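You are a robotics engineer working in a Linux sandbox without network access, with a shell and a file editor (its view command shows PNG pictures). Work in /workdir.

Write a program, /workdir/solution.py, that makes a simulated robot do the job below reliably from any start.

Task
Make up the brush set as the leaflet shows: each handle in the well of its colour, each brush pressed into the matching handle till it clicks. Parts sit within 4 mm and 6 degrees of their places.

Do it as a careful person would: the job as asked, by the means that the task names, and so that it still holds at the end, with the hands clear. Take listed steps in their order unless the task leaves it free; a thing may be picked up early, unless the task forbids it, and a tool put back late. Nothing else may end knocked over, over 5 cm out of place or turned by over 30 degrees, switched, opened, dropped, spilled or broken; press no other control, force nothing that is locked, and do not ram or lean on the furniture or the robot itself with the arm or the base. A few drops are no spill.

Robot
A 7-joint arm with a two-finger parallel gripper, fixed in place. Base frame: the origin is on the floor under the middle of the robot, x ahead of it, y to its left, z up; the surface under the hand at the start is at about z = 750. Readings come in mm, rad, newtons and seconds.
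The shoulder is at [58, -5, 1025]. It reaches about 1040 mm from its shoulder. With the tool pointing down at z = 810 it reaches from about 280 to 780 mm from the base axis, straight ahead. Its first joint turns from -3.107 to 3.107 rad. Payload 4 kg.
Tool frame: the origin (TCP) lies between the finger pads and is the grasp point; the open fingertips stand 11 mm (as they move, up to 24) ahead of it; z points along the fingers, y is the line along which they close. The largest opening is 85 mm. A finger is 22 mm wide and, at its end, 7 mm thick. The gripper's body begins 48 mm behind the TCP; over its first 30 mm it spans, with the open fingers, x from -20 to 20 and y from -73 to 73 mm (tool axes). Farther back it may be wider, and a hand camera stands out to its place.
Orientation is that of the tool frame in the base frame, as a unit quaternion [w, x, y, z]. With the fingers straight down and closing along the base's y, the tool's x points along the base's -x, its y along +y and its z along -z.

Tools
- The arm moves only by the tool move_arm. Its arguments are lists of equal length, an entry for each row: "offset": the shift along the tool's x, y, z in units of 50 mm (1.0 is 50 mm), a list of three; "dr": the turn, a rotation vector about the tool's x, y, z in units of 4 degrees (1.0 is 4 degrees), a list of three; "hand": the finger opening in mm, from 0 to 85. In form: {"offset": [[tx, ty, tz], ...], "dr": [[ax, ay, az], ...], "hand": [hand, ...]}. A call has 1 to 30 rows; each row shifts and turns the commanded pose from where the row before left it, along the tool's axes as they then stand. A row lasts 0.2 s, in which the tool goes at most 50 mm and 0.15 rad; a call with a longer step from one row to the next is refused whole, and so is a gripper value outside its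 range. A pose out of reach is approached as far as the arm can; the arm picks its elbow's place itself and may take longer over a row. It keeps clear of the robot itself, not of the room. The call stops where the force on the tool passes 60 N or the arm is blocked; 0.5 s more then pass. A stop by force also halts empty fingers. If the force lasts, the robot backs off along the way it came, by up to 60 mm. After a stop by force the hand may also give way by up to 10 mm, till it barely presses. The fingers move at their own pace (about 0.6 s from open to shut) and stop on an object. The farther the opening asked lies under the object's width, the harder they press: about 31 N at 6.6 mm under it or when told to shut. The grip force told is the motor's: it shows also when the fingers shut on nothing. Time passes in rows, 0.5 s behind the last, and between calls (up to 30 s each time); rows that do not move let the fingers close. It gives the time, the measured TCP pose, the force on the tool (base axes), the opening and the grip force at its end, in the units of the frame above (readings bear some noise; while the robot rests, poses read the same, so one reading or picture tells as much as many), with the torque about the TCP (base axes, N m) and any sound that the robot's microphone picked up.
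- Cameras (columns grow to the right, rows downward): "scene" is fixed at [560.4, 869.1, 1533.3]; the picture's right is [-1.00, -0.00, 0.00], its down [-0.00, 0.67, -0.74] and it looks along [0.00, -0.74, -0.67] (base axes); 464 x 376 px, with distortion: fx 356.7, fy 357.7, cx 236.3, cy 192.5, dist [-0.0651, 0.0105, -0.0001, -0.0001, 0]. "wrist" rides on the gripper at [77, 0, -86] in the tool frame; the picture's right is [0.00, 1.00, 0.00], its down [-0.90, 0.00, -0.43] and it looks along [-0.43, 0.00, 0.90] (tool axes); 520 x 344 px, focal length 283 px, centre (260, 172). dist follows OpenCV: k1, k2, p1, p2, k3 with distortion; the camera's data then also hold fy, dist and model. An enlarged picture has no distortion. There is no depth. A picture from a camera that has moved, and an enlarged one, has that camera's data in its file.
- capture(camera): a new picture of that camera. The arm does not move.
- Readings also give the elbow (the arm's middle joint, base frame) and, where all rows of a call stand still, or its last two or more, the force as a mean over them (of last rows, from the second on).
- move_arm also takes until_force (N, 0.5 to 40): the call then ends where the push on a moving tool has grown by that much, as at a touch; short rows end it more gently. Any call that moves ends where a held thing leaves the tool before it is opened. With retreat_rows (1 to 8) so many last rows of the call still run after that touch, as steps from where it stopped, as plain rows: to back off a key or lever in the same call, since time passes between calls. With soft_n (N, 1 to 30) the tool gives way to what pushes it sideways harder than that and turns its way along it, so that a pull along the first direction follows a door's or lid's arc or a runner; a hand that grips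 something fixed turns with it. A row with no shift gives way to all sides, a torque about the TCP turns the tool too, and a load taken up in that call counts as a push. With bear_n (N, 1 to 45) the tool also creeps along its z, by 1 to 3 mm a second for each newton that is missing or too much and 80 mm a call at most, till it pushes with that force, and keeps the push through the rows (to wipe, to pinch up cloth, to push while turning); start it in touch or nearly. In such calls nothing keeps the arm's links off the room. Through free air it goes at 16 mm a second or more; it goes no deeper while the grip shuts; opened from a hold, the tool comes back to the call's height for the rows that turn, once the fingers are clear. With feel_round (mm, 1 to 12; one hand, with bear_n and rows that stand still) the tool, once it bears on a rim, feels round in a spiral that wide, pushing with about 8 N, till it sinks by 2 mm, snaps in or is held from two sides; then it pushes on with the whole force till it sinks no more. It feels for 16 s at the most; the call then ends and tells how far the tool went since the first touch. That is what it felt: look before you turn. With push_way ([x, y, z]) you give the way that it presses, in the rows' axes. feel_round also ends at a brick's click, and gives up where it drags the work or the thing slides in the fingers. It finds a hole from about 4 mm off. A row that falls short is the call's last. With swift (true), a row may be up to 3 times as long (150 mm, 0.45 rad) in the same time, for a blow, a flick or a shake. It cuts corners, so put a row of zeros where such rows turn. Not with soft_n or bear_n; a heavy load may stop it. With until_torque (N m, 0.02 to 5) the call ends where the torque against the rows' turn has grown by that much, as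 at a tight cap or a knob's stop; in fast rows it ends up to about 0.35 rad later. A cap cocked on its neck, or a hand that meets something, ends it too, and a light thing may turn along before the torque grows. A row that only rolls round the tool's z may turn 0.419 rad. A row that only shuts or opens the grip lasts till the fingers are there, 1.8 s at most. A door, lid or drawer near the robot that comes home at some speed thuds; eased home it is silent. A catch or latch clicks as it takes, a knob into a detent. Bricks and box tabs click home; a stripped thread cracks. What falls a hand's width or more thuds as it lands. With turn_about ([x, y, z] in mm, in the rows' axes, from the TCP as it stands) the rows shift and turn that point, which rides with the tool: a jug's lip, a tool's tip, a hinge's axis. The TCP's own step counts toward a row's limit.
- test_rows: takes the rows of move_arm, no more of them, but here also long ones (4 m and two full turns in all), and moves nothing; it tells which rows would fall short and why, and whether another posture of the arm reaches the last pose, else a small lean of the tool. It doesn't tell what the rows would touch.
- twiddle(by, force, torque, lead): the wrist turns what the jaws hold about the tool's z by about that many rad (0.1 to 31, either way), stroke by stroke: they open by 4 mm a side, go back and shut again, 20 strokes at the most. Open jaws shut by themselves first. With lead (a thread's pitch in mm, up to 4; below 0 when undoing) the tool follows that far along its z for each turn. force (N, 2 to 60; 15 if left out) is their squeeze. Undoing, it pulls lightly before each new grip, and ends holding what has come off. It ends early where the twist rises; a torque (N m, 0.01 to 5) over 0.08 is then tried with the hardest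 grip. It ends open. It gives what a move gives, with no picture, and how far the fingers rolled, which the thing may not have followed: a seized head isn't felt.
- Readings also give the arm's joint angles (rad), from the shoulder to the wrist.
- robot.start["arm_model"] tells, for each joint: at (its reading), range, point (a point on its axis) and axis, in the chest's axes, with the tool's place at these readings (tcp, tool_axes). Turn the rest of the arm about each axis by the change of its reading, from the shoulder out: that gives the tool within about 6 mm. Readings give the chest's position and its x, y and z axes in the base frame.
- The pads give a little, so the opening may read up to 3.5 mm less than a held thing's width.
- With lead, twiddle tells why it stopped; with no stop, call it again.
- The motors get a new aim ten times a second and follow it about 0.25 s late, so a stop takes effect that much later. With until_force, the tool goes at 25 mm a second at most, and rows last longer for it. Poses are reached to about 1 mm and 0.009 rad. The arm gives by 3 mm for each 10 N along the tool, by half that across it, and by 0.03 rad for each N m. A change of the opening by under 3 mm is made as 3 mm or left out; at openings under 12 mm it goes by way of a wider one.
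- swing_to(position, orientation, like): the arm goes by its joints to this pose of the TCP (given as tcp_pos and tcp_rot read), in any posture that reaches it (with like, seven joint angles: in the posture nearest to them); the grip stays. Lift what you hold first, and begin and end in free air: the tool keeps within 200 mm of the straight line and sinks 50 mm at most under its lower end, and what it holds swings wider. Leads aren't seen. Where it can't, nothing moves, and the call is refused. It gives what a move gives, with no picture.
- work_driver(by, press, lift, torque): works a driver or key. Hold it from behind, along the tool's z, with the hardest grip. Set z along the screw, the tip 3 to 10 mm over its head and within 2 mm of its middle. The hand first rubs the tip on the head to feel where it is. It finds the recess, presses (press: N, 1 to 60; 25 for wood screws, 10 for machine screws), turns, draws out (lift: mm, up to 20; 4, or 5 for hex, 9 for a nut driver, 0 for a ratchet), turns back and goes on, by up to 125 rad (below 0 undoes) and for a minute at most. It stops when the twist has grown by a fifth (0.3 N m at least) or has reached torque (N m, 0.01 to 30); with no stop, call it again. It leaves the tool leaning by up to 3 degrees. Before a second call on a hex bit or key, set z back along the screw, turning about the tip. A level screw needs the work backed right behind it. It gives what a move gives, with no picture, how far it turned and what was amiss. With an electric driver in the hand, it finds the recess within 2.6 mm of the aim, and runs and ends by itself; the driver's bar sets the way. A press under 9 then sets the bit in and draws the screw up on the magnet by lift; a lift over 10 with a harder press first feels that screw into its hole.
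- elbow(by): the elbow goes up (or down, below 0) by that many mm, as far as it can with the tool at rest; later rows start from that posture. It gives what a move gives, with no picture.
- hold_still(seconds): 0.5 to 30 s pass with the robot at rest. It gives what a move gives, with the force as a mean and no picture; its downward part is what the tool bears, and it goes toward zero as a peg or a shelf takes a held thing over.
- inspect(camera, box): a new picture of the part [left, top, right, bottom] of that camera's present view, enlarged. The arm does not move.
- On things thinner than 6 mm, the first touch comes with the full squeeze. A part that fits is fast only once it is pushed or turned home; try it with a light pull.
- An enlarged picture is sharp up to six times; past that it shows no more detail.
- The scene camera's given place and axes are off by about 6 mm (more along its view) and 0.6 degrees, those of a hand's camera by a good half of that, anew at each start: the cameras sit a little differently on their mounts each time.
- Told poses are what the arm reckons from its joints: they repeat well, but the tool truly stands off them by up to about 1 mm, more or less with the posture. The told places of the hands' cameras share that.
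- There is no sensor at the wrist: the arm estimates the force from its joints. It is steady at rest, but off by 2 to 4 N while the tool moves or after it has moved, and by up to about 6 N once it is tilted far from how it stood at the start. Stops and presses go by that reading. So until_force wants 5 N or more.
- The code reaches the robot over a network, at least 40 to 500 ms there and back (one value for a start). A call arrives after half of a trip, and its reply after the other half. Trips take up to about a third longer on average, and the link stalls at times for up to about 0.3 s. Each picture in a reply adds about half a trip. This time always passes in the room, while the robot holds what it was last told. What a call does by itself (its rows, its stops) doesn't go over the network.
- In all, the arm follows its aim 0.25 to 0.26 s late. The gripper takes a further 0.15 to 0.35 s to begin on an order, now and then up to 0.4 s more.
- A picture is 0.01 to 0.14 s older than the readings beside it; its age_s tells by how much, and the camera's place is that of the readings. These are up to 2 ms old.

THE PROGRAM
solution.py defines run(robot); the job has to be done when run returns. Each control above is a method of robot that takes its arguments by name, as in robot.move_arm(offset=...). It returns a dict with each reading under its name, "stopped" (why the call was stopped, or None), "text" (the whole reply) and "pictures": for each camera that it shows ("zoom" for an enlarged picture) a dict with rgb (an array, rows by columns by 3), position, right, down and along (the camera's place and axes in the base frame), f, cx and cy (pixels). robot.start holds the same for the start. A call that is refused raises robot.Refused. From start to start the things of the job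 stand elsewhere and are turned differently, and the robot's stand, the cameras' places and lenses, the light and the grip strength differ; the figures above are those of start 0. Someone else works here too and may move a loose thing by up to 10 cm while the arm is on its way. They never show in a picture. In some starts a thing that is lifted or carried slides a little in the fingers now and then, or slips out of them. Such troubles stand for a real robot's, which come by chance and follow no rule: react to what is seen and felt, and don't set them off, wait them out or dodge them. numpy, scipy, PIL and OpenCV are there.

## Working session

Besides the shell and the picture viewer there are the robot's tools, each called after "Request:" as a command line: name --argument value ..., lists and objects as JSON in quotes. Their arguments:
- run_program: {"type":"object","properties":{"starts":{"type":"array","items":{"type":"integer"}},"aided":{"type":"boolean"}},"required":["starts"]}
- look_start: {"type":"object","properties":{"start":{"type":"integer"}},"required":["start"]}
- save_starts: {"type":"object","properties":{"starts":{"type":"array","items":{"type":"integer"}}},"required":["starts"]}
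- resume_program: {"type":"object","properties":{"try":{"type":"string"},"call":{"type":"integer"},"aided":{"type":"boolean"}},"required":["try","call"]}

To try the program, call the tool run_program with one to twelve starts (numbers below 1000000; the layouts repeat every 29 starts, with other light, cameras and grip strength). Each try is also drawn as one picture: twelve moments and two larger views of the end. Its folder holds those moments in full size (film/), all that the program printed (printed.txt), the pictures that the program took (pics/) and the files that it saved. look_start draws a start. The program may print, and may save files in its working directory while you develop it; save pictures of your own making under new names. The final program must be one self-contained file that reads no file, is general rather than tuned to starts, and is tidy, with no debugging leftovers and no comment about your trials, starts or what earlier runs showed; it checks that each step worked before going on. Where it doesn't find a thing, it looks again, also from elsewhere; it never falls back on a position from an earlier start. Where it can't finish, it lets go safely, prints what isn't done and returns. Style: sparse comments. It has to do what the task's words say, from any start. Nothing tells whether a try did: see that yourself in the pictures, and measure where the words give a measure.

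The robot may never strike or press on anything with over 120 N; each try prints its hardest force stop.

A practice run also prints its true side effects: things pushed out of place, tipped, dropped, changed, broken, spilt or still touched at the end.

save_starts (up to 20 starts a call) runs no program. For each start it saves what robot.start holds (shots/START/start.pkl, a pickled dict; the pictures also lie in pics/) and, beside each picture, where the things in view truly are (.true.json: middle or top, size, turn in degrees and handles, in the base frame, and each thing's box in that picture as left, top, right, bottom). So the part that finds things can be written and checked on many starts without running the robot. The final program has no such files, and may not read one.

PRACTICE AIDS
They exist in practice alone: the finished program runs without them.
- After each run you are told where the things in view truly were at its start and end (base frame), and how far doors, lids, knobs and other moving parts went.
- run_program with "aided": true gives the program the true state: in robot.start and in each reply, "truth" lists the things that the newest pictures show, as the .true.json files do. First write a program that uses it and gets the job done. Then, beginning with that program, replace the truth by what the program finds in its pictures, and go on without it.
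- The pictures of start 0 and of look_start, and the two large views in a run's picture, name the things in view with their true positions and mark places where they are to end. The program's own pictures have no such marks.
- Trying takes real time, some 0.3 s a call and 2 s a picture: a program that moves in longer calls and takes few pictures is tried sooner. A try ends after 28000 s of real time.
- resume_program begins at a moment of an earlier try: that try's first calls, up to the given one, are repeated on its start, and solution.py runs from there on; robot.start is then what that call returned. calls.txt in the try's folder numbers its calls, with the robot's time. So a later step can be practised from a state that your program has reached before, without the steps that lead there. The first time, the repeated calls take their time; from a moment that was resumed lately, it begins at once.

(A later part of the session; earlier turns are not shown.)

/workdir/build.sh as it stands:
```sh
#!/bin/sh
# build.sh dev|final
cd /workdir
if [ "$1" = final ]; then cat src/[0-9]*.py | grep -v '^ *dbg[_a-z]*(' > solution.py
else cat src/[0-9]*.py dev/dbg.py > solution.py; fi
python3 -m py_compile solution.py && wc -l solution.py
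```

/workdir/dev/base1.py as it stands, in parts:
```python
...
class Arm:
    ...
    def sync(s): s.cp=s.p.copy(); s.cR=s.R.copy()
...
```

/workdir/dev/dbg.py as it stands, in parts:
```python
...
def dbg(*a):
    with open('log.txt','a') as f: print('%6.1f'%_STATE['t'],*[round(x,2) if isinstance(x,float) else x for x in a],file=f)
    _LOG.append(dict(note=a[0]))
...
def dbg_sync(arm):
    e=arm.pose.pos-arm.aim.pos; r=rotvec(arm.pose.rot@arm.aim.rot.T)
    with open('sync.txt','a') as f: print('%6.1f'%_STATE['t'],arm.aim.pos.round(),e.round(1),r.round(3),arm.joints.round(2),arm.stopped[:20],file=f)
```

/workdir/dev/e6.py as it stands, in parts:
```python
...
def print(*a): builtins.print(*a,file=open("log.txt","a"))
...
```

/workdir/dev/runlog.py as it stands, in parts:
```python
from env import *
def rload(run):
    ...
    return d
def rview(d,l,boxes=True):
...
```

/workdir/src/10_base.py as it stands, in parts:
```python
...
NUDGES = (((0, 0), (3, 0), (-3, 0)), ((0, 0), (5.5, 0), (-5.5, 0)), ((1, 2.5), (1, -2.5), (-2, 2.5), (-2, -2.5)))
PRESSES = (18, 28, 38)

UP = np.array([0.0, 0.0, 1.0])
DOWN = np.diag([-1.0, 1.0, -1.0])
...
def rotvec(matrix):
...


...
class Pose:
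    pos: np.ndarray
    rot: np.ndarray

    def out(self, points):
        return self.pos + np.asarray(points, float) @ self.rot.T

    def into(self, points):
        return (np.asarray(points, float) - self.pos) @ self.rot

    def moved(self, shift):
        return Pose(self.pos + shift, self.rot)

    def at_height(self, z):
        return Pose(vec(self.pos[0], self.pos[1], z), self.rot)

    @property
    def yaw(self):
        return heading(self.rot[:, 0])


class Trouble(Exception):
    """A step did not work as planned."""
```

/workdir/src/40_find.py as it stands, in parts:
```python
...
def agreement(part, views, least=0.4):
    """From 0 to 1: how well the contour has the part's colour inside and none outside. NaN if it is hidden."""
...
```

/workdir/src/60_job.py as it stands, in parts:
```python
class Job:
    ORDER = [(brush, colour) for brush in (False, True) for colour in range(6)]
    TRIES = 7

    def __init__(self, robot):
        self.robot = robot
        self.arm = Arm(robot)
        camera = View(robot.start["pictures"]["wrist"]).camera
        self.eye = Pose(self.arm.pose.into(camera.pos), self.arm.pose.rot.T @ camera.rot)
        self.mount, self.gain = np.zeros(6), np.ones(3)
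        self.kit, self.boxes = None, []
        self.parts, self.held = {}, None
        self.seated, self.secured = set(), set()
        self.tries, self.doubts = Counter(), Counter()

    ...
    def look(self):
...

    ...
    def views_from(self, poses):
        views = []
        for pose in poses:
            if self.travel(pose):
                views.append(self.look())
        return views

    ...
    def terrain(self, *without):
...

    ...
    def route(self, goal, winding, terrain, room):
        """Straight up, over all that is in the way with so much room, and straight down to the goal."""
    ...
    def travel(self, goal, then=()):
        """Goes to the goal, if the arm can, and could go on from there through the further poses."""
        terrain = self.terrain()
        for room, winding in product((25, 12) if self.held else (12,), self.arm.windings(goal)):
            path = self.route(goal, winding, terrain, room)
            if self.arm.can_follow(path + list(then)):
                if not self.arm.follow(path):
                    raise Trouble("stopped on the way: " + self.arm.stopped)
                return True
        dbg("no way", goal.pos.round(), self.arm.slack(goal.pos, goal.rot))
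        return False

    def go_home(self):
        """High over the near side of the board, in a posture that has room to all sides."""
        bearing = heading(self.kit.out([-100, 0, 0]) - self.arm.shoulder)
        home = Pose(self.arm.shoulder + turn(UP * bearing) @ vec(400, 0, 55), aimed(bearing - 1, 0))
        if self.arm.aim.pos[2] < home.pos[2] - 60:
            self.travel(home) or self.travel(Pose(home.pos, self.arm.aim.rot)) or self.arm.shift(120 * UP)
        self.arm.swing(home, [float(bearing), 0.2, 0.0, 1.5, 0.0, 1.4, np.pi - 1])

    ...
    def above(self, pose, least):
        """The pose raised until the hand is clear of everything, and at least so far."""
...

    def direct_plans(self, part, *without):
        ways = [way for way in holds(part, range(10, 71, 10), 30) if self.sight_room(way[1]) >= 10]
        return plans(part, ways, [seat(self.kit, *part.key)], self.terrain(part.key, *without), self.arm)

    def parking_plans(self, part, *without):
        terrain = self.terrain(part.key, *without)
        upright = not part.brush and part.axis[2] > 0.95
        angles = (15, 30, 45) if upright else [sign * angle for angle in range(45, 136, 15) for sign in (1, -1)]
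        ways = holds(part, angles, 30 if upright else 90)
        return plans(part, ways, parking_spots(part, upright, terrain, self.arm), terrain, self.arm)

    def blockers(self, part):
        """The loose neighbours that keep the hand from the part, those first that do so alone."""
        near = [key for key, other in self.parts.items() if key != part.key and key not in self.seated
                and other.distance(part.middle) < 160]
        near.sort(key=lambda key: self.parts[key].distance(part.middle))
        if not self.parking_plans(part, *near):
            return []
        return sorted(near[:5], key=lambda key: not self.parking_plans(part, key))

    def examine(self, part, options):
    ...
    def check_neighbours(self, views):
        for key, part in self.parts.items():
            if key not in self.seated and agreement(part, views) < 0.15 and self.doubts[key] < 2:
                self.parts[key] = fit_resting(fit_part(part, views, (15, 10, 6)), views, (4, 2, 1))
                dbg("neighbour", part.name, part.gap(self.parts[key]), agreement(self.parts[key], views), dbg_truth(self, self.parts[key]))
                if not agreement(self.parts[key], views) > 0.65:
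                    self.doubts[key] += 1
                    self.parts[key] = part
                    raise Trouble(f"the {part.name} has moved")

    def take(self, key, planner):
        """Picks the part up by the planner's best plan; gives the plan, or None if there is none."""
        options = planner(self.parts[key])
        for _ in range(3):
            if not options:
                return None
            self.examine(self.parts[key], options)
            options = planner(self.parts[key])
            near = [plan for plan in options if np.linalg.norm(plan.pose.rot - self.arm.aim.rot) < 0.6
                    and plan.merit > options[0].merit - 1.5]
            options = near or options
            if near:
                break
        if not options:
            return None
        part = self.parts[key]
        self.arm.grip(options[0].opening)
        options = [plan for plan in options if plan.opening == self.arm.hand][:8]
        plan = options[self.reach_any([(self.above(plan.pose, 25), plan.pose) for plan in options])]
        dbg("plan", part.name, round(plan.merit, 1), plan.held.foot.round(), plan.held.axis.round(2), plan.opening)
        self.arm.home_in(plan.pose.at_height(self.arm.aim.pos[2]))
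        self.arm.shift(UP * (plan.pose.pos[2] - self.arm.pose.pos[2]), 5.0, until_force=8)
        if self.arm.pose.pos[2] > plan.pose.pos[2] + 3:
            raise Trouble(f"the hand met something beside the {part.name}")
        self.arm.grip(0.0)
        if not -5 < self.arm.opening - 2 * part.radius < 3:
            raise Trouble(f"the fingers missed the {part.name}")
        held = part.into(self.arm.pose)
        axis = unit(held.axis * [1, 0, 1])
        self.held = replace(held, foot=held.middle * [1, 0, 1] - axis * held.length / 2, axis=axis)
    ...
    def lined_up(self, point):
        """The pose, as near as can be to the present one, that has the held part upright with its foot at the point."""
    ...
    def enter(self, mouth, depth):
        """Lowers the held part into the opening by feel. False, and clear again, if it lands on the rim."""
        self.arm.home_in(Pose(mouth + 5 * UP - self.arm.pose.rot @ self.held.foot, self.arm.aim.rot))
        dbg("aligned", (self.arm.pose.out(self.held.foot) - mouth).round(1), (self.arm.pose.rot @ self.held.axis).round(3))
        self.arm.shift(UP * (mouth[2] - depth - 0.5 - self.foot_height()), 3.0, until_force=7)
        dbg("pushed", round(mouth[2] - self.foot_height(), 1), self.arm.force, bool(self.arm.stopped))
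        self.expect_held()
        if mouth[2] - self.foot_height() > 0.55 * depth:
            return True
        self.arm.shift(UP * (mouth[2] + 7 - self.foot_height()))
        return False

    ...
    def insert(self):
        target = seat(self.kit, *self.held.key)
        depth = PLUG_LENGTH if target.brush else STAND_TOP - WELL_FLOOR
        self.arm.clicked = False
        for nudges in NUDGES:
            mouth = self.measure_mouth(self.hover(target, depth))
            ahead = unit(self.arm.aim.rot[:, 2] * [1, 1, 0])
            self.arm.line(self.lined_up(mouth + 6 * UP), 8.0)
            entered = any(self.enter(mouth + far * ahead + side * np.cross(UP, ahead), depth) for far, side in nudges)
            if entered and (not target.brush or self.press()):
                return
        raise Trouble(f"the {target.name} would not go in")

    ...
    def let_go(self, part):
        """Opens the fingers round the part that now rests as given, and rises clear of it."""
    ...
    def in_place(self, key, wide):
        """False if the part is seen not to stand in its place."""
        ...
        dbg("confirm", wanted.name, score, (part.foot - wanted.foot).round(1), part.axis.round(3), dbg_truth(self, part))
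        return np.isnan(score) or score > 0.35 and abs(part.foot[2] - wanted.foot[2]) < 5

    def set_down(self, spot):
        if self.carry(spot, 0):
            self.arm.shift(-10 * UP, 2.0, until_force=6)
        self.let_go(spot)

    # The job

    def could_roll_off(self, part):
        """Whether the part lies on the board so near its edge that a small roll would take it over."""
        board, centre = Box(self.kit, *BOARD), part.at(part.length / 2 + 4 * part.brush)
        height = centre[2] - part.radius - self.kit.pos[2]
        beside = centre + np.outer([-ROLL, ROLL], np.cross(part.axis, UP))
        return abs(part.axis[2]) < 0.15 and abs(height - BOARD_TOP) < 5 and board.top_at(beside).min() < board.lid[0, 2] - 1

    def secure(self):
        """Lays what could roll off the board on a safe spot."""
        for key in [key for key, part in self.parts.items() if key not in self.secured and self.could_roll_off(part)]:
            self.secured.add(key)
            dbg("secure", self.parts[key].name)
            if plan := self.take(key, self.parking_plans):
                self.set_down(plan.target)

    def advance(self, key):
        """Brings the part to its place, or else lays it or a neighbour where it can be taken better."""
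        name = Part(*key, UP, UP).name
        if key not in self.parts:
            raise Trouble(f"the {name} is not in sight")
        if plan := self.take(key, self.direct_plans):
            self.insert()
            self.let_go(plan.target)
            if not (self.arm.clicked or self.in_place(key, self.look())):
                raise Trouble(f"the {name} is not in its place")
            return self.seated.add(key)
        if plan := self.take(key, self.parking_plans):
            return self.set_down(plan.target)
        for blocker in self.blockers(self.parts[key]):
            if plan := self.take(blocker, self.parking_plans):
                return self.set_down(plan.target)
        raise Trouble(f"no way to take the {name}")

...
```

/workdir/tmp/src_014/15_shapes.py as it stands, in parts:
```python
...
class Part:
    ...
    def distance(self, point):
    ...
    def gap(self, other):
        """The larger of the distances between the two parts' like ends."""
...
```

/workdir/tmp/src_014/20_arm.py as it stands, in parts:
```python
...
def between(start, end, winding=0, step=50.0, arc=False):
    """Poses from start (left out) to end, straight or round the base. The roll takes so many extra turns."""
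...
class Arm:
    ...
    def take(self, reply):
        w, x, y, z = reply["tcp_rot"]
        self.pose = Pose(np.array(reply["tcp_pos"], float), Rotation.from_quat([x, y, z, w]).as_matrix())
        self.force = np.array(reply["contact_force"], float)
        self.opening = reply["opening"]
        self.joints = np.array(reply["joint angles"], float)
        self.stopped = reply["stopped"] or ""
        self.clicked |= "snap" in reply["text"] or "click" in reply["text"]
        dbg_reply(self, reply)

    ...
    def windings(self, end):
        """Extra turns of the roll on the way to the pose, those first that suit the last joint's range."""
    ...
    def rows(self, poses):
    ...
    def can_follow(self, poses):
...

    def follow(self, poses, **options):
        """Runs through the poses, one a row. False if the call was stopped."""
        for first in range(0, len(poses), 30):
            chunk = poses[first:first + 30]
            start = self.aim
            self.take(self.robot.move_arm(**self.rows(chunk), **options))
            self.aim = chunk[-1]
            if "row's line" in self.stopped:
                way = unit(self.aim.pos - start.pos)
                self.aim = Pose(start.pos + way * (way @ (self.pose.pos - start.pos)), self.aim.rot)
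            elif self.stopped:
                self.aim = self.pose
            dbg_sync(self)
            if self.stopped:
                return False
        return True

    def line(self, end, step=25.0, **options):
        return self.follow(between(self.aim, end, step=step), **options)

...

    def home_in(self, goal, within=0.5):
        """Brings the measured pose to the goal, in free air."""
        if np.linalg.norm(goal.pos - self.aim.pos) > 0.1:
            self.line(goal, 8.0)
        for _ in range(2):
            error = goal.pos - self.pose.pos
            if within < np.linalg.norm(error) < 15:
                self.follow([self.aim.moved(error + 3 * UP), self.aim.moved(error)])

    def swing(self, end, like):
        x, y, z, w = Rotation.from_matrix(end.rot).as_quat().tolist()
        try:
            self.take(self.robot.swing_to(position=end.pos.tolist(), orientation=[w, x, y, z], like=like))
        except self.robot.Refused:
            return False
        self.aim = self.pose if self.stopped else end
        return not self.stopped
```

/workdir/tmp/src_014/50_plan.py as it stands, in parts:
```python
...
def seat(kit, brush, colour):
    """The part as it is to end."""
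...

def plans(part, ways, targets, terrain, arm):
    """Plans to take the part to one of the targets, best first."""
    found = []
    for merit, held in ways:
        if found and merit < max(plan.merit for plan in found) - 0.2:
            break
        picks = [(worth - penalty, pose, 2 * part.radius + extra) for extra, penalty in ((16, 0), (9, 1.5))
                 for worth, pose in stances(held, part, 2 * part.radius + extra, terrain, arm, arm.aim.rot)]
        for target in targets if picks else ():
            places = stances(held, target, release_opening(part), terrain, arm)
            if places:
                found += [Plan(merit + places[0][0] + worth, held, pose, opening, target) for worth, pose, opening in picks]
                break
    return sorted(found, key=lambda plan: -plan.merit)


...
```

```bash
cd /workdir; awk '$1>700 && $1<1075' runs/016_start10/log.txt | grep -v "no way" | cut -c1-200 | sed "s/the force on the tool changed by as much as was asked; the commanded pose now lies on the row's line, as far along as the tool got/FORCE/"; awk '$1>715 && $1<735 || $1>865 && $1<965' runs/016_start10/sync.txt | cut -c1-150
```

```text
 701.1 pushed 12.8 [0.2 0.1 2.8] False
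 703.9   reply stopped in row 11: FORCE ['heard: snap'] [729. 100. 915.] [-
 703.9 press 1.7 [-1.2  0.   0.3] True 18
 718.8 examine purple brush 0.94 3.59 err [ 1.1 -0.3 -0.6] tilt 89/90
 724.6 plan purple brush -5.3 [66.  0. 46.] [-0.94  0.   -0.34] 45.0
 727.0   reply stopped in row 9: FORCE [] [754.  -6. 825.] [-1.3  0.5  0.7]
 727.0 TROUBLE the hand met something beside the purple brush
 775.0 survey 11 [('purple brush', [80.0, -211.0, 31.0], [-0.9, 0.3, -0.0])]
 791.7 examine purple brush 0.95 1.54 err [ 0.8  0.1 -0.3] tilt 90/90
 797.2 plan purple brush -3.4 [61.  0. 59.] [-0.87  0.   -0.5 ] 52.0
 799.7   reply stopped in row 9: FORCE [] [749. -10. 819.] [-0.3 -0.1 -1.1]
 799.7 TROUBLE the hand met something beside the purple brush
 847.9 survey 11 [('purple brush', [80.0, -208.0, 30.0], [-1.0, 0.3, -0.0])]
 864.8 examine purple brush 0.95 2.41 err [ 1.3  1.  -0.5] tilt 90/90
 870.1 plan purple brush -1.9 [66.  0. 46.] [-0.94  0.   -0.34] 52.0
 883.6 held 0.68 [-6.8 -5.8 12.7] 0.65 0.68 err [ 2.4  3.8 -0.7] tilt 14/9
 890.9 held 0.63 [ 4.3  0.2 -8.9] 0.8 0.61 err [ 0.  -0.4 -0.4] tilt 4/6
 897.9 held 0.68 [-0.  -0.2  1.9] 0.79 0.79 err [-0.   0.1 -0.9] tilt 4/3
 897.9 socket [-0.2  0.  -0.5] 0.83 err [-0.4 -0.  -0.3] tilt 0/0
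 904.8 aligned [0.1 0.1 5.2] [-0.059 -0.023  0.998]
 906.8   reply stopped in row 6: FORCE [] [730.  47. 898.] [ 0.9 -1.9  0.5]
 906.8 pushed 0.7 [ 0.9 -1.9  0.5] True
 910.0 aligned [-0. -0.  5.] [-0.056 -0.02   0.998]
 911.9   reply stopped in row 6: FORCE [] [730.  49. 898.] [-1.6 -1.4 -0.8]
 911.9 pushed 0.8 [-1.6 -1.4 -0.8] True
 916.2 aligned [-0.1 -0.   5.1] [-0.055 -0.018  0.998]
 918.5 pushed 14.1 [-1.3 -0.5  2.6] False
 921.6   reply stopped in row 11: FORCE [] [732.  49. 877.] [-0.5 -0.3 -0.5
 921.6 press 7.5 [-0.5 -0.3 -0.5] False 18
 925.5 press 38.5 [ 0.6 -2.6  3.6] False 28
 930.7 held 0.52 [-9.   3.6 -6.9] 0.52 0.49 err [-0.7 -2.2  7.7] tilt 3/30
 935.9 held 0.57 [ 1.   0.4 -0.7] 0.56 0.48 err [-1.4 -3.8  7.2] tilt 4/30
 935.9 socket [ 0.6 -0.2 -0.7] 0.83 err [ 0.3  0.7 -0.5] tilt 0/0
 940.5 aligned [17.8  4.   5.9] [-0.066 -0.037  0.997]
 942.6 pushed 14.9 [-1.5 -1.8 -0.6] False
 945.5 press 16.1 [-0.2  0.1  8.1] False 18
 949.5 held 0.57 [-0.6  0.5  0.8] 0.52 0.51 err [-0.9 -3.6  7.6] tilt 6/29
 949.5 socket [ 0.6 -0.2 -0.6] 0.83 err [ 0.3  0.7 -0.3] tilt 0/0
 954.8 aligned [18.1  4.8  5.5] [-0.071 -0.033  0.997]
 956.9 pushed 14.1 [-1.9 -2.   1.4] False
 959.8 press 17.0 [-0.3 -1.7  7.3] False 18
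 959.8 TROUBLE the purple brush would not go in
 967.4   reply stopped in row 4: FORCE [] [620.  93. 818.] [-0.2  0.1  1.6]
1017.3 survey 11 [('purple brush', [-42.0, -82.0, 31.0], [-1.0, -0.1, -0.0])]
1034.0 examine purple brush 0.82 3.55 err [ 0.5  0.  -1.6] tilt 92/90
1038.9 plan purple brush 4.4 [69.  0. 74.] [-0.77  0.   -0.64] 52.0
1052.8 held 0.63 [-0.  -9.3 -2.6] 0.69 0.63 err [2.6 1.5 0.2] tilt 13/16
1058.8 held 0.61 [ 0.2 -0.6 -0.7] 0.76 0.74 err [1.6 1.3 0.2] tilt 8/11
1058.8 socket [ 0.7 -0.3 -0.8] 0.87 err [ 0.5  0.7 -0.6] tilt 0/0
1063.7 aligned [29.1  7.  18.2] [-0.115 -0.047  0.992]
1066.6 pushed 15.0 [-1.1 -2.4  1.1] False
1069.5 press 21.7 [-1.3 -0.6  1.1] False 18
1073.6 held 0.63 [0.3 0.7 0.2] 0.74 0.75 err [2.1 1.1 0.6] tilt 7/11
1073.6 socket [ 0.5 -0.2 -0.8] 0.87 err [ 0.3  0.7 -0.5] tilt 0/0
 715.7 [709. -68. 838.] [17.6  4.4 -4.9] [ 0.024 -0.051  0.008] [-0.61  0.89 -0.57  1.72 -0.85 -0.02  0.75] 
 718.8 [731.  -8. 868.] [15.6  4.9 -2. ] [ 0.024 -0.051  0.008] [-0.36  0.79 -0.38  1.68 -0.92  0.05  0.62] 
 722.2 [731.  -8. 868.] [15.5  4.8 -2.3] [ 0.025 -0.052  0.01 ] [-0.36  0.79 -0.38  1.68 -0.92  0.05  0.62] 
 724.6 [735. -11. 852.] [16.4  5.8 -2.5] [ 0.024 -0.056  0.008] [-0.15  0.83  0.04  1.45 -0.85  0.54  0.42] 
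 727.0 [735. -11. 825.] [18.5  4.2  0. ] [ 0.019 -0.054  0.003] [-0.16  0.87  0.01  1.45 -0.87  0.5   0.45] stopped in row 9: th
 728.3 [735. -11. 825.] [18.2  4.8  0.4] [ 0.021 -0.049  0.01 ] [-0.16  0.87  0.01  1.45 -0.86  0.51  0.45] 
 729.6 [735. -11. 865.] [15.8  4.4 -1.4] [ 0.023 -0.048  0.011] [-0.14  0.81  0.06  1.44 -0.82  0.58  0.38] 
 731.1 [735. -11. 865.] [15.9  4.5 -1.4] [ 0.023 -0.048  0.011] [-0.14  0.81  0.06  1.44 -0.82  0.58  0.38] 
 868.1 [734. -15. 868.] [15.   0.2 -0. ] [ 0.018 -0.056  0.001] [-0.3   0.81 -0.24  1.41 -0.31  0.5   0.1 ] 
 870.1 [734. -15. 849.] [16.3  1.4  0.1] [ 0.019 -0.055  0.005] [-0.3   0.85 -0.24  1.41 -0.31  0.48  0.1 ] 
 873.0 [734. -15. 798.] [18.3  1.9 -0. ] [ 0.017 -0.054  0.003] [-0.3   0.94 -0.26  1.42 -0.31  0.38  0.14] 
 874.8 [734. -15. 798.] [18.4  1.9 -0.1] [ 0.017 -0.054  0.003] [-0.3   0.94 -0.26  1.42 -0.31  0.38  0.14] 
 876.2 [734. -15. 818.] [17.2  1.2  0.2] [ 0.017 -0.054  0.003] [-0.3   0.9  -0.26  1.42 -0.31  0.42  0.13] 
 881.0 [732.  48. 942.] [10.3 -1.6  0.9] [ 0.02  -0.054  0.001] [-0.55  1.09 -0.39  1.13 -0.97  1.18 -1.02] 
 882.1 [721.  50. 941.] [10.7 -1.2 -0.2] [ 0.02  -0.054  0.001] [-0.56  1.08 -0.4   1.18 -0.98  1.17 -1.  ] 
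 883.6 [721.  50. 921.] [11.8 -0.5  0.2] [ 0.02  -0.054  0.001] [-0.56  1.11 -0.4   1.18 -0.98  1.15 -0.97] 
 888.3 [730.  44. 946.] [10.5 -2.1  1. ] [ 0.021 -0.053  0.001] [-0.47  1.03 -0.29  1.05 -0.87  1.23 -1.25] 
 889.4 [719.  46. 945.] [10.1 -1.5  0.5] [ 0.019 -0.051  0.001] [-0.48  1.01 -0.3   1.11 -0.87  1.21 -1.23] 
 890.9 [719.  46. 925.] [11.5 -1.4  0.4] [ 0.02 -0.05 -0.  ] [-0.48  1.04 -0.3   1.12 -0.88  1.19 -1.2 ] 
 895.3 [732.  48. 943.] [10.8 -1.9  1.2] [ 0.016 -0.053  0.   ] [-0.5   1.07 -0.33  1.06 -0.92  1.23 -1.19] 
 896.4 [721.  50. 942.] [10.4 -1.9  0.9] [ 0.017 -0.055 -0.001] [-0.51  1.05 -0.34  1.13 -0.93  1.21 -1.16] 
 897.9 [721.  50. 922.] [11.9 -2.   0.7] [ 0.016 -0.055 -0.003] [-0.51  1.08 -0.34  1.13 -0.93  1.19 -1.13] 
 901.7 [731.  48. 906.] [12.9 -1.   0.9] [ 0.022 -0.058  0.   ] [-0.5   1.13 -0.33  1.06 -0.92  1.2  -1.14] 
 902.6 [728.  46. 904.] [13.  -1.5  1. ] [ 0.022 -0.058  0.   ] [-0.5   1.13 -0.33  1.08 -0.93  1.2  -1.13] 
 903.7 [715.  48. 903.] [12.8 -1.7  0.5] [ 0.022 -0.058  0.   ] [-0.52  1.11 -0.34  1.15 -0.93  1.18 -1.09] 
 904.8 [715.  48. 903.] [12.8 -1.6  0.6] [ 0.023 -0.059 -0.002] [-0.52  1.1  -0.34  1.15 -0.93  1.18 -1.09] 
 906.8 [715.  48. 898.] [14.4 -0.8  0. ] [ 0.019 -0.054  0.001] [-0.51  1.12 -0.33  1.14 -0.93  1.18 -1.09] stopped in row 6: th
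 907.6 [715.  48. 906.] [12.7 -1.3 -0.9] [ 0.019 -0.054  0.001] [-0.52  1.1  -0.33  1.14 -0.93  1.18 -1.1 ] 
 908.9 [729.  49. 904.] [13.1 -0.9  0.4] [ 0.019 -0.054  0.001] [-0.49  1.13 -0.33  1.08 -0.93  1.2  -1.13] 
 910.0 [716.  50. 903.] [13.  -1.   0.3] [ 0.02  -0.056 -0.   ] [-0.51  1.1  -0.34  1.15 -0.93  1.18 -1.1 ] 
 911.9 [716.  50. 898.] [14.5 -0.7  0. ] [ 0.024 -0.062 -0.   ] [-0.51  1.12 -0.34  1.14 -0.94  1.17 -1.08] stopped in row 6: th
 912.8 [716.  50. 906.] [13.1 -0.7  0.1] [ 0.019 -0.054  0.001] [-0.51  1.1  -0.33  1.14 -0.93  1.18 -1.1 ] 
 914.0 [727.  43. 904.] [12.5 -0.7  0.3] [ 0.019 -0.054  0.001] [-0.5   1.13 -0.32  1.08 -0.92  1.2  -1.13] 
 915.1 [715.  44. 904.] [13.5 -0.7 -0.2] [ 0.018 -0.055 -0.   ] [-0.52  1.11 -0.33  1.14 -0.93  1.18 -1.1 ] 
 916.2 [714.  44. 904.] [13.3 -0.7 -0. ] [ 0.018 -0.055  0.002] [-0.52  1.1  -0.33  1.14 -0.93  1.18 -1.1 ] 
 918.5 [714.  44. 884.] [14.6 -0.7  0.3] [ 0.02  -0.056 -0.   ] [-0.52  1.14 -0.33  1.14 -0.93  1.17 -1.07] 
 921.6 [714.  44. 877.] [18.7  5.   0. ] [ 0.038 -0.072  0.004] [-0.52  1.17 -0.34  1.13 -0.94  1.17 -1.04] stopped in row 11: t
 925.5 [714.  44. 845.] [21.5  4.1  1. ] [ 0.037 -0.073  0.005] [-0.51  1.23 -0.34  1.1  -0.94  1.15 -1.01] 
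 928.1 [732.  47. 944.] [13.8  2.3  1.1] [ 0.037 -0.073  0.005] [-0.49  1.08 -0.33  1.05 -0.94  1.24 -1.18] 
 929.2 [718.  45. 943.] [14.2  2.6  0. ] [ 0.037 -0.073  0.005] [-0.52  1.06 -0.34  1.12 -0.94  1.22 -1.14] 
 930.7 [718.  45. 923.] [15.3  3.2 -0.4] [ 0.038 -0.072  0.003] [-0.51  1.09 -0.34  1.12 -0.94  1.21 -1.11] 
 934.4 [732.  49. 933.] [15.   2.7  1.2] [ 0.033 -0.07   0.006] [-0.5   1.09 -0.34  1.09 -0.95  1.19 -1.1 ] 
 935.9 [732.  49. 913.] [16.1  3.4  1.2] [ 0.035 -0.068  0.006] [-0.5   1.12 -0.34  1.09 -0.95  1.18 -1.08] 
 939.6 [733.  49. 894.] [18.   4.1  1.5] [ 0.038 -0.068  0.005] [-0.5   1.16 -0.35  1.08 -0.96  1.17 -1.04] 
 940.5 [730.  47. 892.] [17.9  4.   0.9] [ 0.037 -0.066  0.005] [-0.51  1.16 -0.35  1.09 -0.96  1.17 -1.03] 
 942.6 [730.  47. 872.] [19.8  5.4  0.5] [ 0.037 -0.066  0.005] [-0.5   1.2  -0.35  1.08 -0.96  1.16 -1.01] 
 945.5 [730.  47. 850.] [21.6  6.3  6.3] [ 0.044 -0.068  0.006] [-0.5   1.24 -0.35  1.06 -0.96  1.15 -0.99] 
 948.1 [732.  49. 933.] [15.2  3.3  0.9] [ 0.036 -0.073  0.005] [-0.5   1.1  -0.35  1.09 -0.96  1.19 -1.09] 
 949.5 [732.  49. 913.] [15.9  4.1  0.8] [ 0.037 -0.072  0.006] [-0.5   1.13 -0.35  1.09 -0.96  1.18 -1.06] 
 953.9 [733.  49. 894.] [17.7  4.8  1. ] [ 0.033 -0.071  0.005] [-0.5   1.17 -0.35  1.09 -0.96  1.17 -1.02] 
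 954.8 [727.  49. 892.] [18.1  4.8  0.5] [ 0.033 -0.071  0.005] [-0.51  1.16 -0.36  1.11 -0.97  1.16 -1.  ] 
 956.9 [727.  49. 872.] [19.   5.3  0.9] [ 0.032 -0.069  0.005] [-0.51  1.2  -0.35  1.1  -0.97  1.15 -0.98] 
 959.8 [727.  49. 850.] [21.6  7.1  5.7] [ 0.04  -0.073  0.005] [-0.5   1.23 -0.36  1.08 -0.97  1.14 -0.96] 
```

```bash
cd /workdir; cat > tmp/t32.py <<'E'
import glob,re,numpy as np
E=[];R=[]
for f in sorted(glob.glob('runs/01[46]_*/sync.txt')):
    mx=0;mr=0;first=True
    for l in open(f):
        g=re.findall(r'\[([^\]]*)\]',l); e=np.array(g[1].split(),float); r=np.array(g[2].split(),float)
        if 'stopped' in l: first=False
        if first and float(l.split()[0])<250: E.append(np.linalg.norm(e)); R.append(np.linalg.norm(r))
        mr=max(mr,np.linalg.norm(r))
    print(f.split('/')[1],round(mr,3),end='; ')
print(); print(np.percentile(E,[50,90,99,100]).round(2),np.percentile(R,[50,90,99,100]).round(4))
E
python3 tmp/t32.py; awk '$1>585 && $1<700' runs/016_start11/log.txt | cut -c1-170| sed "s/the force on the tool changed by as much as was asked; the commanded pose now lies on the row's line, as far along as the tool got/FORCE/";  awk '$1>600 && $1<630' runs/016_start11/sync.txt
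```

```text
014_start12 0.011; 014_start16 0.018; 014_start17 0.011; 014_start18 0.016; 014_start19 0.012; 014_start20 0.012; 014_start21 0.011; 014_start23 0.015; 014_start25 0.017; 014_start26 0.01; 014_start28 0.019; 014_start7 0.012; 016_start1 0.015; 016_start10 0.129; 016_start11 0.028; 016_start15 0.03; 016_start22 0.014; 016_start24 0.017; 016_start3 0.059; 016_start4 0.016; 016_start47 0.03; 016_start5 0.009; 016_start8 0.832; 016_start9 0.027; 
[1.06 1.99 3.01 4.81] [0.0041 0.0066 0.009  0.0105]
 586.3 aligned [0.2 0.2 4.7] [-0.015 -0.006  1.   ]
 588.4 pushed 13.1 [1.2 0.4 2.5] False
 591.1   reply stopped in row 11: FORCE ['hea
 591.1 press 1.6 [ 0.7 -0.4  2.1] True 18
 605.1 examine blue brush 0.95 3.73 err [ 0.1 -0.2  0. ] tilt 89/90
 610.0 plan blue brush -0.6 [66.  0. 46.] [-0.94  0.   -0.34] 46.0
 617.8 TROUBLE no way to get there
 628.2   reply stopped in row 3: FORCE [] [55
 676.5 survey 11 [('blue brush', [-100.0, 37.0, 27.0], [-1.0, -0.2, -0.0]), ('purple brush', [-284.0, -125.0, 30.0], [0.9, 0.5, -0.0])]
 692.6 examine blue brush 0.91 1.76 err [ 0.5  0.7 -0.1] tilt 89/90
 697.0 plan blue brush 3.7 [69.  0. 56.] [-0.87  0.   -0.5 ] 46.0
 602.3 [ 557. -220.  865.] [ 8.9 -1.1 -4.3] [ 0.006 -0.017  0.014] [-0.3   1.05  0.21  0.8  -0.09  1.68 -2.4 ] 
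 605.1 [ 573. -287.  853.] [ 9.6 -0.3 -4.4] [ 0.004 -0.019  0.014] [-0.41  1.23  0.23  0.44 -0.09  1.85 -2.34] 
 607.7 [ 573. -287.  853.] [ 9.5 -0.3 -3.9] [ 0.004 -0.019  0.014] [-0.41  1.23  0.23  0.44 -0.09  1.85 -2.34] 
 610.0 [ 572. -287.  826.] [ 9.7 -0.4 -4. ] [ 0.004 -0.014  0.012] [-0.36  1.14  0.25  0.71 -0.07  1.6  -2.36] 
 611.0 [ 562. -286.  830.] [10.3 -1.  -4.2] [ 0.004 -0.014  0.012] [-0.36  1.11  0.25  0.77 -0.07  1.57 -2.35] 
 612.1 [ 562. -286.  830.] [10.  -0.8 -3.9] [ 0.004 -0.014  0.012] [-0.36  1.11  0.25  0.78 -0.07  1.57 -2.35] 
 614.6 [ 562. -286.  790.] [11.  -0.7 -4. ] [ 0.006 -0.014  0.012] [-0.35  1.16  0.25  0.8  -0.08  1.49 -2.35] 
 616.3 [ 562. -286.  790.] [10.7 -0.6 -3.8] [ 0.004 -0.014  0.012] [-0.35  1.16  0.25  0.8  -0.08  1.49 -2.35] 
 617.8 [ 562. -286.  810.] [11.  -0.2 -3.9] [ 0.004 -0.014  0.012] [-0.35  1.13  0.26  0.79 -0.08  1.53 -2.35] 
 624.5 [553.  96. 818.] [ 6.3 -0.2 -3. ] [ 0.004 -0.016  0.009] [-0.03  0.62 -0.3   1.98  0.69  0.25 -0.61] 
 625.5 [547.  96. 821.] [ 6.1 -0.8 -3.5] [ 0.005 -0.016  0.007] [-0.03  0.61 -0.29  2.    0.68  0.25 -0.62] 
 627.0 [547.  96. 801.] [ 7.3 -0.7 -2.2] [ 0.005 -0.018  0.009] [ 0.03  0.64 -0.22  2.01  0.71  0.18 -0.65] 
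 628.2 [547.  96. 798.] [ 6.9 -0.3  0. ] [ 0.004 -0.016  0.009] [ 0.03  0.65 -0.22  2.01  0.71  0.18 -0.65] stopped in row 3: th
 629.1 [547.  96. 798.] [ 7.  -0.3  0. ] [ 0.005 -0.016  0.007] [ 0.03  0.64 -0.22  2.01  0.71  0.18 -0.65] 
```

```bash
cd /workdir; awk '$1>370 && $1<440' runs/016_start15/log.txt | cut -c1-250| sed "s/the force on the tool changed by as much as was asked; the commanded pose now lies on the row's line, as far along as the tool got/FORCE/";  awk '$1>405 && $1<432' runs/016_start15/sync.txt; python3 dev/runlog.py 016_start15 408 413
```

```text
 373.1 aligned [-0.2 -0.6  4.6] [-0.005  0.001  1.   ]
 375.1 pushed 12.6 [-2.6  0.4  5.7] False
 377.9   reply None ['heard: snap'] [734. 292. 933.] [-5.5 -1.3 20.8]
 377.9 press 1.6 [-5.5 -1.3 20.8] True 18
 392.1 examine orange brush 0.94 1.19 err [0.  0.8 0.6] tilt 0/0
 397.0 plan orange brush 5.9 [50.  0. 98.] [-0.5   0.   -0.87] 32.0
 411.1 held 0.6 [ 0.3  0.6 -1. ] 0.95 0.94 err [-0.6  0.6  0.5] tilt 1/0
 411.1 socket [-0.6 -0.9 -2.1] 0.8 err [-1.8 -0.7 -1.4] tilt 0/0
 417.8 aligned [-0.8 -0.   4.9] [ 0.001 -0.001  1.   ]
 419.6   reply stopped in row 6: FORCE [] [733. 246. 948.] [-2.6 -0.8  0.1]
 419.6 pushed -1.3 [-2.6 -0.8  0.1] True
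 423.2 aligned [-0.  -0.1  4.5] [-0.005 -0.003  1.   ]
 425.3 pushed 10.9 [-3.1 -1.3  3.9] False
 428.0   reply stopped in row 11: FORCE ['heard: snap'] [735. 248. 934.] [-3.5  0.3  2.5]
 428.0 press 1.3 [-3.5  0.3  2.5] True 18
 408.7 [733. 247. 993.] [ 1.  -0.1  2.4] [ 0.    -0.005  0.001] [ 0.4   0.7   0.29  1.16 -0.55  0.88 -2.4 ] 
 409.7 [732. 247. 990.] [1.1 0.4 2.5] [ 0.    -0.005  0.001] [ 0.4   0.7   0.28  1.16 -0.55  0.87 -2.4 ] 
 411.1 [732. 247. 970.] [ 1.2 -0.3  2.9] [ 0.    -0.005  0.001] [ 0.4   0.72  0.27  1.2  -0.56  0.83 -2.37] 
 415.0 [732. 246. 952.] [ 1.5 -0.9  3.4] [0.001 0.001 0.001] [ 0.39  0.73  0.26  1.23 -0.58  0.78 -2.35] 
 415.8 [732. 246. 951.] [ 1.  -0.8  2.9] [0.001 0.001 0.001] [ 0.39  0.73  0.26  1.23 -0.58  0.78 -2.35] 
 416.8 [731. 246. 948.] [ 1.8 -0.3  2.4] [0.001 0.001 0.001] [ 0.39  0.74  0.26  1.24 -0.58  0.77 -2.34] 
 417.8 [730. 246. 949.] [ 1.  -0.3  2.3] [0.001 0.001 0.001] [ 0.39  0.73  0.26  1.24 -0.58  0.77 -2.34] 
 419.6 [730. 246. 948.] [ 2.7 -0.1  0. ] [ 0.003 -0.005  0.001] [ 0.39  0.74  0.25  1.25 -0.59  0.75 -2.33] stopped in row 6: th
 420.4 [730. 246. 953.] [ 1.4 -0.1 -0.2] [ 0.003 -0.005  0.001] [ 0.39  0.73  0.26  1.25 -0.58  0.76 -2.34] 
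 421.2 [734. 247. 951.] [ 1.4 -0.5  0.7] [ 0.003 -0.005  0.001] [ 0.39  0.74  0.26  1.23 -0.58  0.77 -2.34] 
 422.2 [733. 248. 951.] [ 1.2 -0.6  0.2] [ 0.003 -0.005  0.001] [ 0.39  0.74  0.26  1.24 -0.58  0.76 -2.34] 
 423.2 [733. 248. 951.] [ 1.2 -0.7 -0.3] [ 0.003 -0.005  0.001] [ 0.39  0.74  0.26  1.24 -0.58  0.76 -2.34] 
 425.3 [733. 248. 932.] [ 1.5 -0.7  3.3] [ 0.004 -0.007  0.001] [ 0.38  0.75  0.24  1.26 -0.6   0.72 -2.31] 
 428.0 [733. 248. 934.] [2.3 0.5 0. ] [ 0.005 -0.013  0.003] [ 0.39  0.75  0.24  1.27 -0.61  0.72 -2.31] stopped in row 11: t
 428.8 [733. 248. 934.] [ 1.8 -0.1  0. ] [-0.    -0.009  0.002] [ 0.39  0.75  0.24  1.27 -0.6   0.72 -2.31] 
 429.8 [733. 248. 934.] [ 0.8 -0.5 -1.2] [-0.003 -0.003  0.002] [ 0.39  0.76  0.25  1.26 -0.6   0.73 -2.32] 
 431.7 [733. 248. 990.] [ 0.5 -0.7 -1.1] [-0.003 -0.003  0.002] [ 0.41  0.7   0.29  1.17 -0.56  0.87 -2.39] 
```

View /workdir/tmp/m.png

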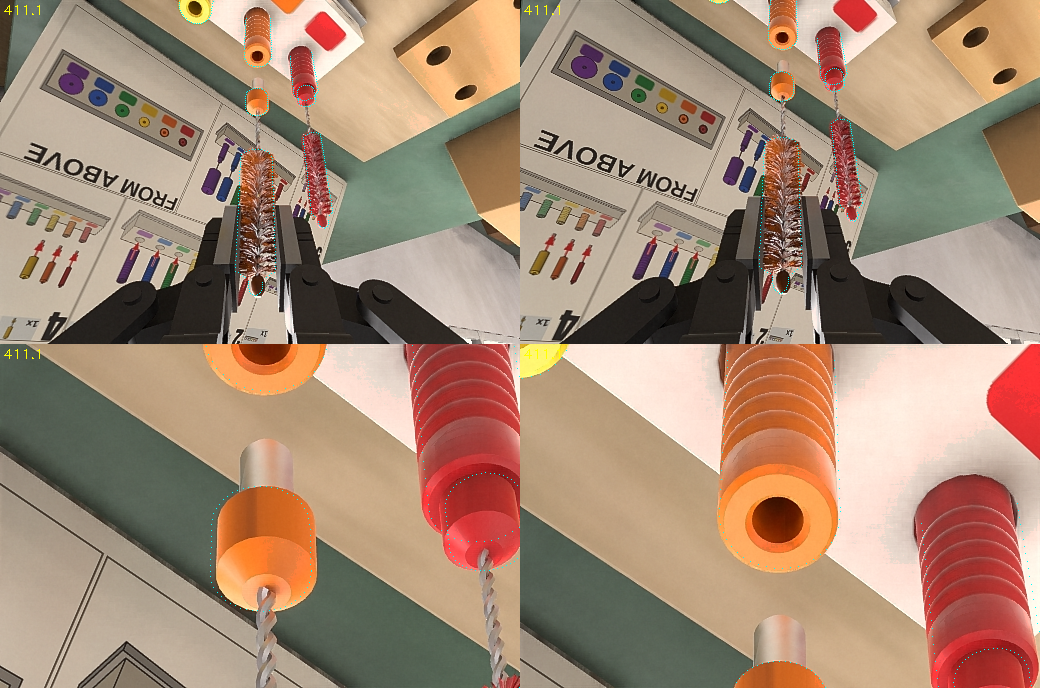

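```bash
cd /workdir; python3 - <<'E'
def sub(p,*pairs):
    s=open(p).read()
    for a,b in pairs:
        assert s.count(a)==1,(p,a,s.count(a))
        s=s.replace(a,b)
    open(p,'w').write(s)
sub('src/10_base.py',('''    @property
    def yaw(self):''','''    def near(self, other, distance, angle):
        return np.linalg.norm(self.pos - other.pos) < distance and np.linalg.norm(rotvec(self.rot.T @ other.rot)) < angle

    @property
    def yaw(self):'''),
("PRESSES = (18, 28, 38)\n","PRESSES = (18, 28, 38)\nFAIR_MERIT = 1.0\n"))
s=open('src/20_arm.py').read()
a=s.index("    def follow("); b=s.index("    def line(")
s=s[:a]+'''    def follow(self, poses, **options):
        """Runs through the poses, one a row. False if the call was stopped or a row fell short."""
        while poses:
            poses = between(self.aim, poses[0]) + poses[1:]
            chunk, poses = poses[:30], poses[30:]
            self.take(self.robot.move_arm(**self.rows(chunk), **options))
            self.aim = chunk[-1]
            dbg_sync(self)
            if self.stopped or not (options or self.aim.near(self.pose, 3.0, 0.013)):
                self.aim = self.pose
            if self.stopped:
                return False
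        return True

'''+s[b:]
a=s.index("    def home_in("); b=s.index("    def swing(")
s=s[:a]+'''    def home_in(self, goal, within=0.5, tip=np.zeros(3)):
        """Moves in free air until the tip, as measured, is where the goal has it. False if it stays off."""
        for _ in range(3):
            if np.linalg.norm(goal.out(tip) - self.pose.out(tip)) < within and goal.near(self.aim, 5.0, 0.005):
                break
            end = goal.moved(self.aim.out(tip) - self.pose.out(tip))
            if not self.follow(between(self.aim, end.moved(3 * UP), step=8.0) + [end]):
                break
        return np.linalg.norm(goal.out(tip) - self.pose.out(tip)) < within + 2 and goal.near(self.pose, 8.0, 0.03)

'''+s[b:]
open('src/20_arm.py','w').write(s)
sub('src/20_arm.py',('''        self.stopped = reply["stopped"] or ""
''','''        self.stopped = reply["stopped"] or (OUT_OF_REACH if OUT_OF_REACH in reply["text"] else "")
'''))
sub('src/10_base.py',("FAIR_MERIT = 1.0\n",'FAIR_MERIT = 1.0\nOUT_OF_REACH = "out of reach"\n'))
sub('src/60_job.py',
('''            if self.travel(pose):
                views.append''','''            if self.travel(pose) or self.go_home() and self.travel(pose):
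                views.append'''),
('''        for room, winding in product((25, 12) if self.held else (12,), self.arm.windings(goal)):
            path = self.route(goal, winding, terrain, room)
            if self.arm.can_follow(path + list(then)):
                if not self.arm.follow(path):
                    raise Trouble("stopped on the way: " + self.arm.stopped)
                return True
''','''        for room, choice in product((25, 12) if self.held else (12,), range(2)):
            path = self.route(goal, self.arm.windings(goal)[choice], terrain, room)
            if self.arm.can_follow(path + list(then)):
                if self.arm.follow(path):
                    return True
                if self.arm.stopped != OUT_OF_REACH:
                    raise Trouble(self.arm.stopped)
'''),
("        self.arm.swing(home,","        return self.arm.swing(home,"),
('''        self.arm.home_in(plan.pose.at_height(self.arm.aim.pos[2]))
''','''        if not self.arm.home_in(self.above(plan.pose, 25)):
            raise Trouble(f"the hand does not get over the {part.name}")
'''),
('''        self.arm.home_in(Pose(mouth + 5 * UP - self.arm.pose.rot @ self.held.foot, self.arm.aim.rot))
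''','''        if not self.arm.home_in(self.lined_up(mouth + 5 * UP), tip=self.held.foot):
            return False
'''),
('''            self.arm.line(self.lined_up(mouth + 6 * UP), 8.0)
''',''),
('''                if not agreement(self.parts[key], views) > 0.65:''','''                if not (agreement(self.parts[key], views) > 0.65 and part.gap(self.parts[key]) < 25):'''),
('''    def blockers(self, part):
        """The loose neighbours that keep the hand from the part, those first that do so alone."""
        near = [key for key, other in self.parts.items() if key != part.key and key not in self.seated
                and other.distance(part.middle) < 160]
        near.sort(key=lambda key: self.parts[key].distance(part.middle))
        if not self.parking_plans(part, *near):
            return []
        return sorted(near[:5], key=lambda key: not self.parking_plans(part, key))
''','''    def blockers(self, part, least):
        """The loose neighbours that keep the hand from the part, those first that do so alone."""
        near = [key for key, other in self.parts.items() if key != part.key and key not in self.seated
                and other.distance(part.middle) < 160]
        near.sort(key=lambda key: self.parts[key].distance(part.middle))
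        if not near or not self.parking_plans(part, least, *near):
            return []
        return sorted(near[:5], key=lambda key: not self.parking_plans(part, least, key))
'''),
('''    def direct_plans(self, part, *without):''','''    def direct_plans(self, part, least):'''),
('''[seat(self.kit, *part.key)], self.terrain(part.key, *without), self.arm)''','''[seat(self.kit, *part.key)], self.terrain(part.key), self.arm, least)'''),
('''    def parking_plans(self, part, *without):''','''    def parking_plans(self, part, least, *without):'''),
('''self.arm), terrain, self.arm)''','''self.arm), terrain, self.arm, least)'''),
('''    def take(self, key, planner):
        """Picks the part up by the planner's best plan; gives the plan, or None if there is none."""
        options = planner(self.parts[key])''','''    def take(self, key, planner, least):
        """Picks the part up by the planner's best plan; gives the plan, or None if none has the least merit."""
        options = planner(self.parts[key], least)'''),
('''            options = planner(self.parts[key])
            near''','''            options = planner(self.parts[key], least - 1)
            near'''),
('''            self.secured.add(key)
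            dbg("secure", self.parts[key].name)
            if plan := self.take(key, self.parking_plans):
                self.set_down(plan.target)
''','''            dbg("secure", self.parts[key].name)
            self.park(key, FAIR_MERIT - 3)
            self.parked.add(key)
'''),
("key not in self.secured and","key not in self.parked and"),
("self.seated, self.secured =","self.seated, self.parked ="),
('''    # The job

''','''    def park(self, key, least):
        """Lays the part on a free spot; False if there is no way with the least merit."""
        if plan := self.take(key, self.parking_plans, least):
            self.set_down(plan.target)
            self.parked.add(key)
        return bool(plan)

    def place(self, key, least):
        """Puts the part in its place; False if there is no way with the least merit."""
        if plan := self.take(key, self.direct_plans, least):
            self.insert()
            self.let_go(plan.target)
            if not (self.arm.clicked or self.in_place(key, self.look())):
                raise Trouble(f"the {plan.target.name} is not in its place")
            self.seated.add(key)
        return bool(plan)

    # The job

'''),
('''        if plan := self.take(key, self.direct_plans):
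            self.insert()
            self.let_go(plan.target)
            if not (self.arm.clicked or self.in_place(key, self.look())):
                raise Trouble(f"the {name} is not in its place")
            return self.seated.add(key)
        if plan := self.take(key, self.parking_plans):
            return self.set_down(plan.target)
        for blocker in self.blockers(self.parts[key]):
            if plan := self.take(blocker, self.parking_plans):
                return self.set_down(plan.target)
''','''        for least in (FAIR_MERIT, -np.inf):
            if (self.place(key, -np.inf if key in self.parked and least < 0 else least)):
                return
'''),
)
s=open('src/60_job.py').read()
a=s.index("        for least in (FAIR_MERIT, -np.inf):"); b=s.index('''        raise Trouble(f"no way to take the {name}")''')
s=s[:a]+'''        for least in (-np.inf,) if self.tries[key] > 3 else (FAIR_MERIT, -np.inf):
            if self.place(key, least) or self.park(key, least):
                return
            if any(self.park(blocker, least) for blocker in self.blockers(self.parts[key], least)):
                return
'''+s[b:]
s=s.replace("TRIES = 7","TRIES = 8")
open('src/60_job.py','w').write(s)
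sub('src/50_plan.py',
('''def plans(part, ways, targets, terrain, arm):
    """Plans to take the part to one of the targets, best first."""
    found = []
    for merit, held in ways:
        if found and merit < max(plan.merit for plan in found) - 0.2:
            break''','''def plans(part, ways, targets, terrain, arm, least):
    """Plans with at least that merit to take the part to one of the targets, best first."""
    found = []
    for merit, held in ways:
        if merit < max([least] + [plan.merit - 0.2 for plan in found]):
            break'''),
("    return sorted(found, key=lambda plan: -plan.merit)","    return sorted((plan for plan in found if plan.merit > least), key=lambda plan: -plan.merit)"))
E
./build.sh dev; grep -h " plan " runs/01[46]_*/log.txt | awk '{print int($5+10)-10}' | sort -n | uniq -c | tr '\n' ';'
```

```text
1462 solution.py
      1 -6;      1 -4;      3 -2;      3 -1;      4 0;     11 1;     17 2;     17 3;     12 4;    238 5;
```

```bash
cd /workdir; cat > dev/sub.py <<'E'
def sub(p,*pairs):
    p='/workdir/src/'+p; s=open(p).read()
    for a,b in pairs:
        assert s.count(a)==1,(p,a,s.count(a))
        s=s.replace(a,b)
    open(p,'w').write(s)
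E
python3 - <<'E'
import sys; sys.path.insert(0,'dev')
from sub import sub
sub('60_job.py',
('''            self.park(key, FAIR_MERIT - 3)
            self.parked.add(key)
''','''            self.secured.add(key)
            self.park(key, FAIR_MERIT - 3)
'''),
('''            self.set_down(plan.target)
            self.parked.add(key)
''','''            self.set_down(plan.target)
'''),
("key not in self.parked and","key not in self.secured and"),
("self.seated, self.parked =","self.seated, self.secured ="),
("(-np.inf,) if self.tries[key] > 3 else (FAIR_MERIT, -np.inf)","(FAIR_MERIT, -np.inf) if self.tries[key] % 3 else (-np.inf,)"))
E
./build.sh dev
```

```text
1461 solution.py
```

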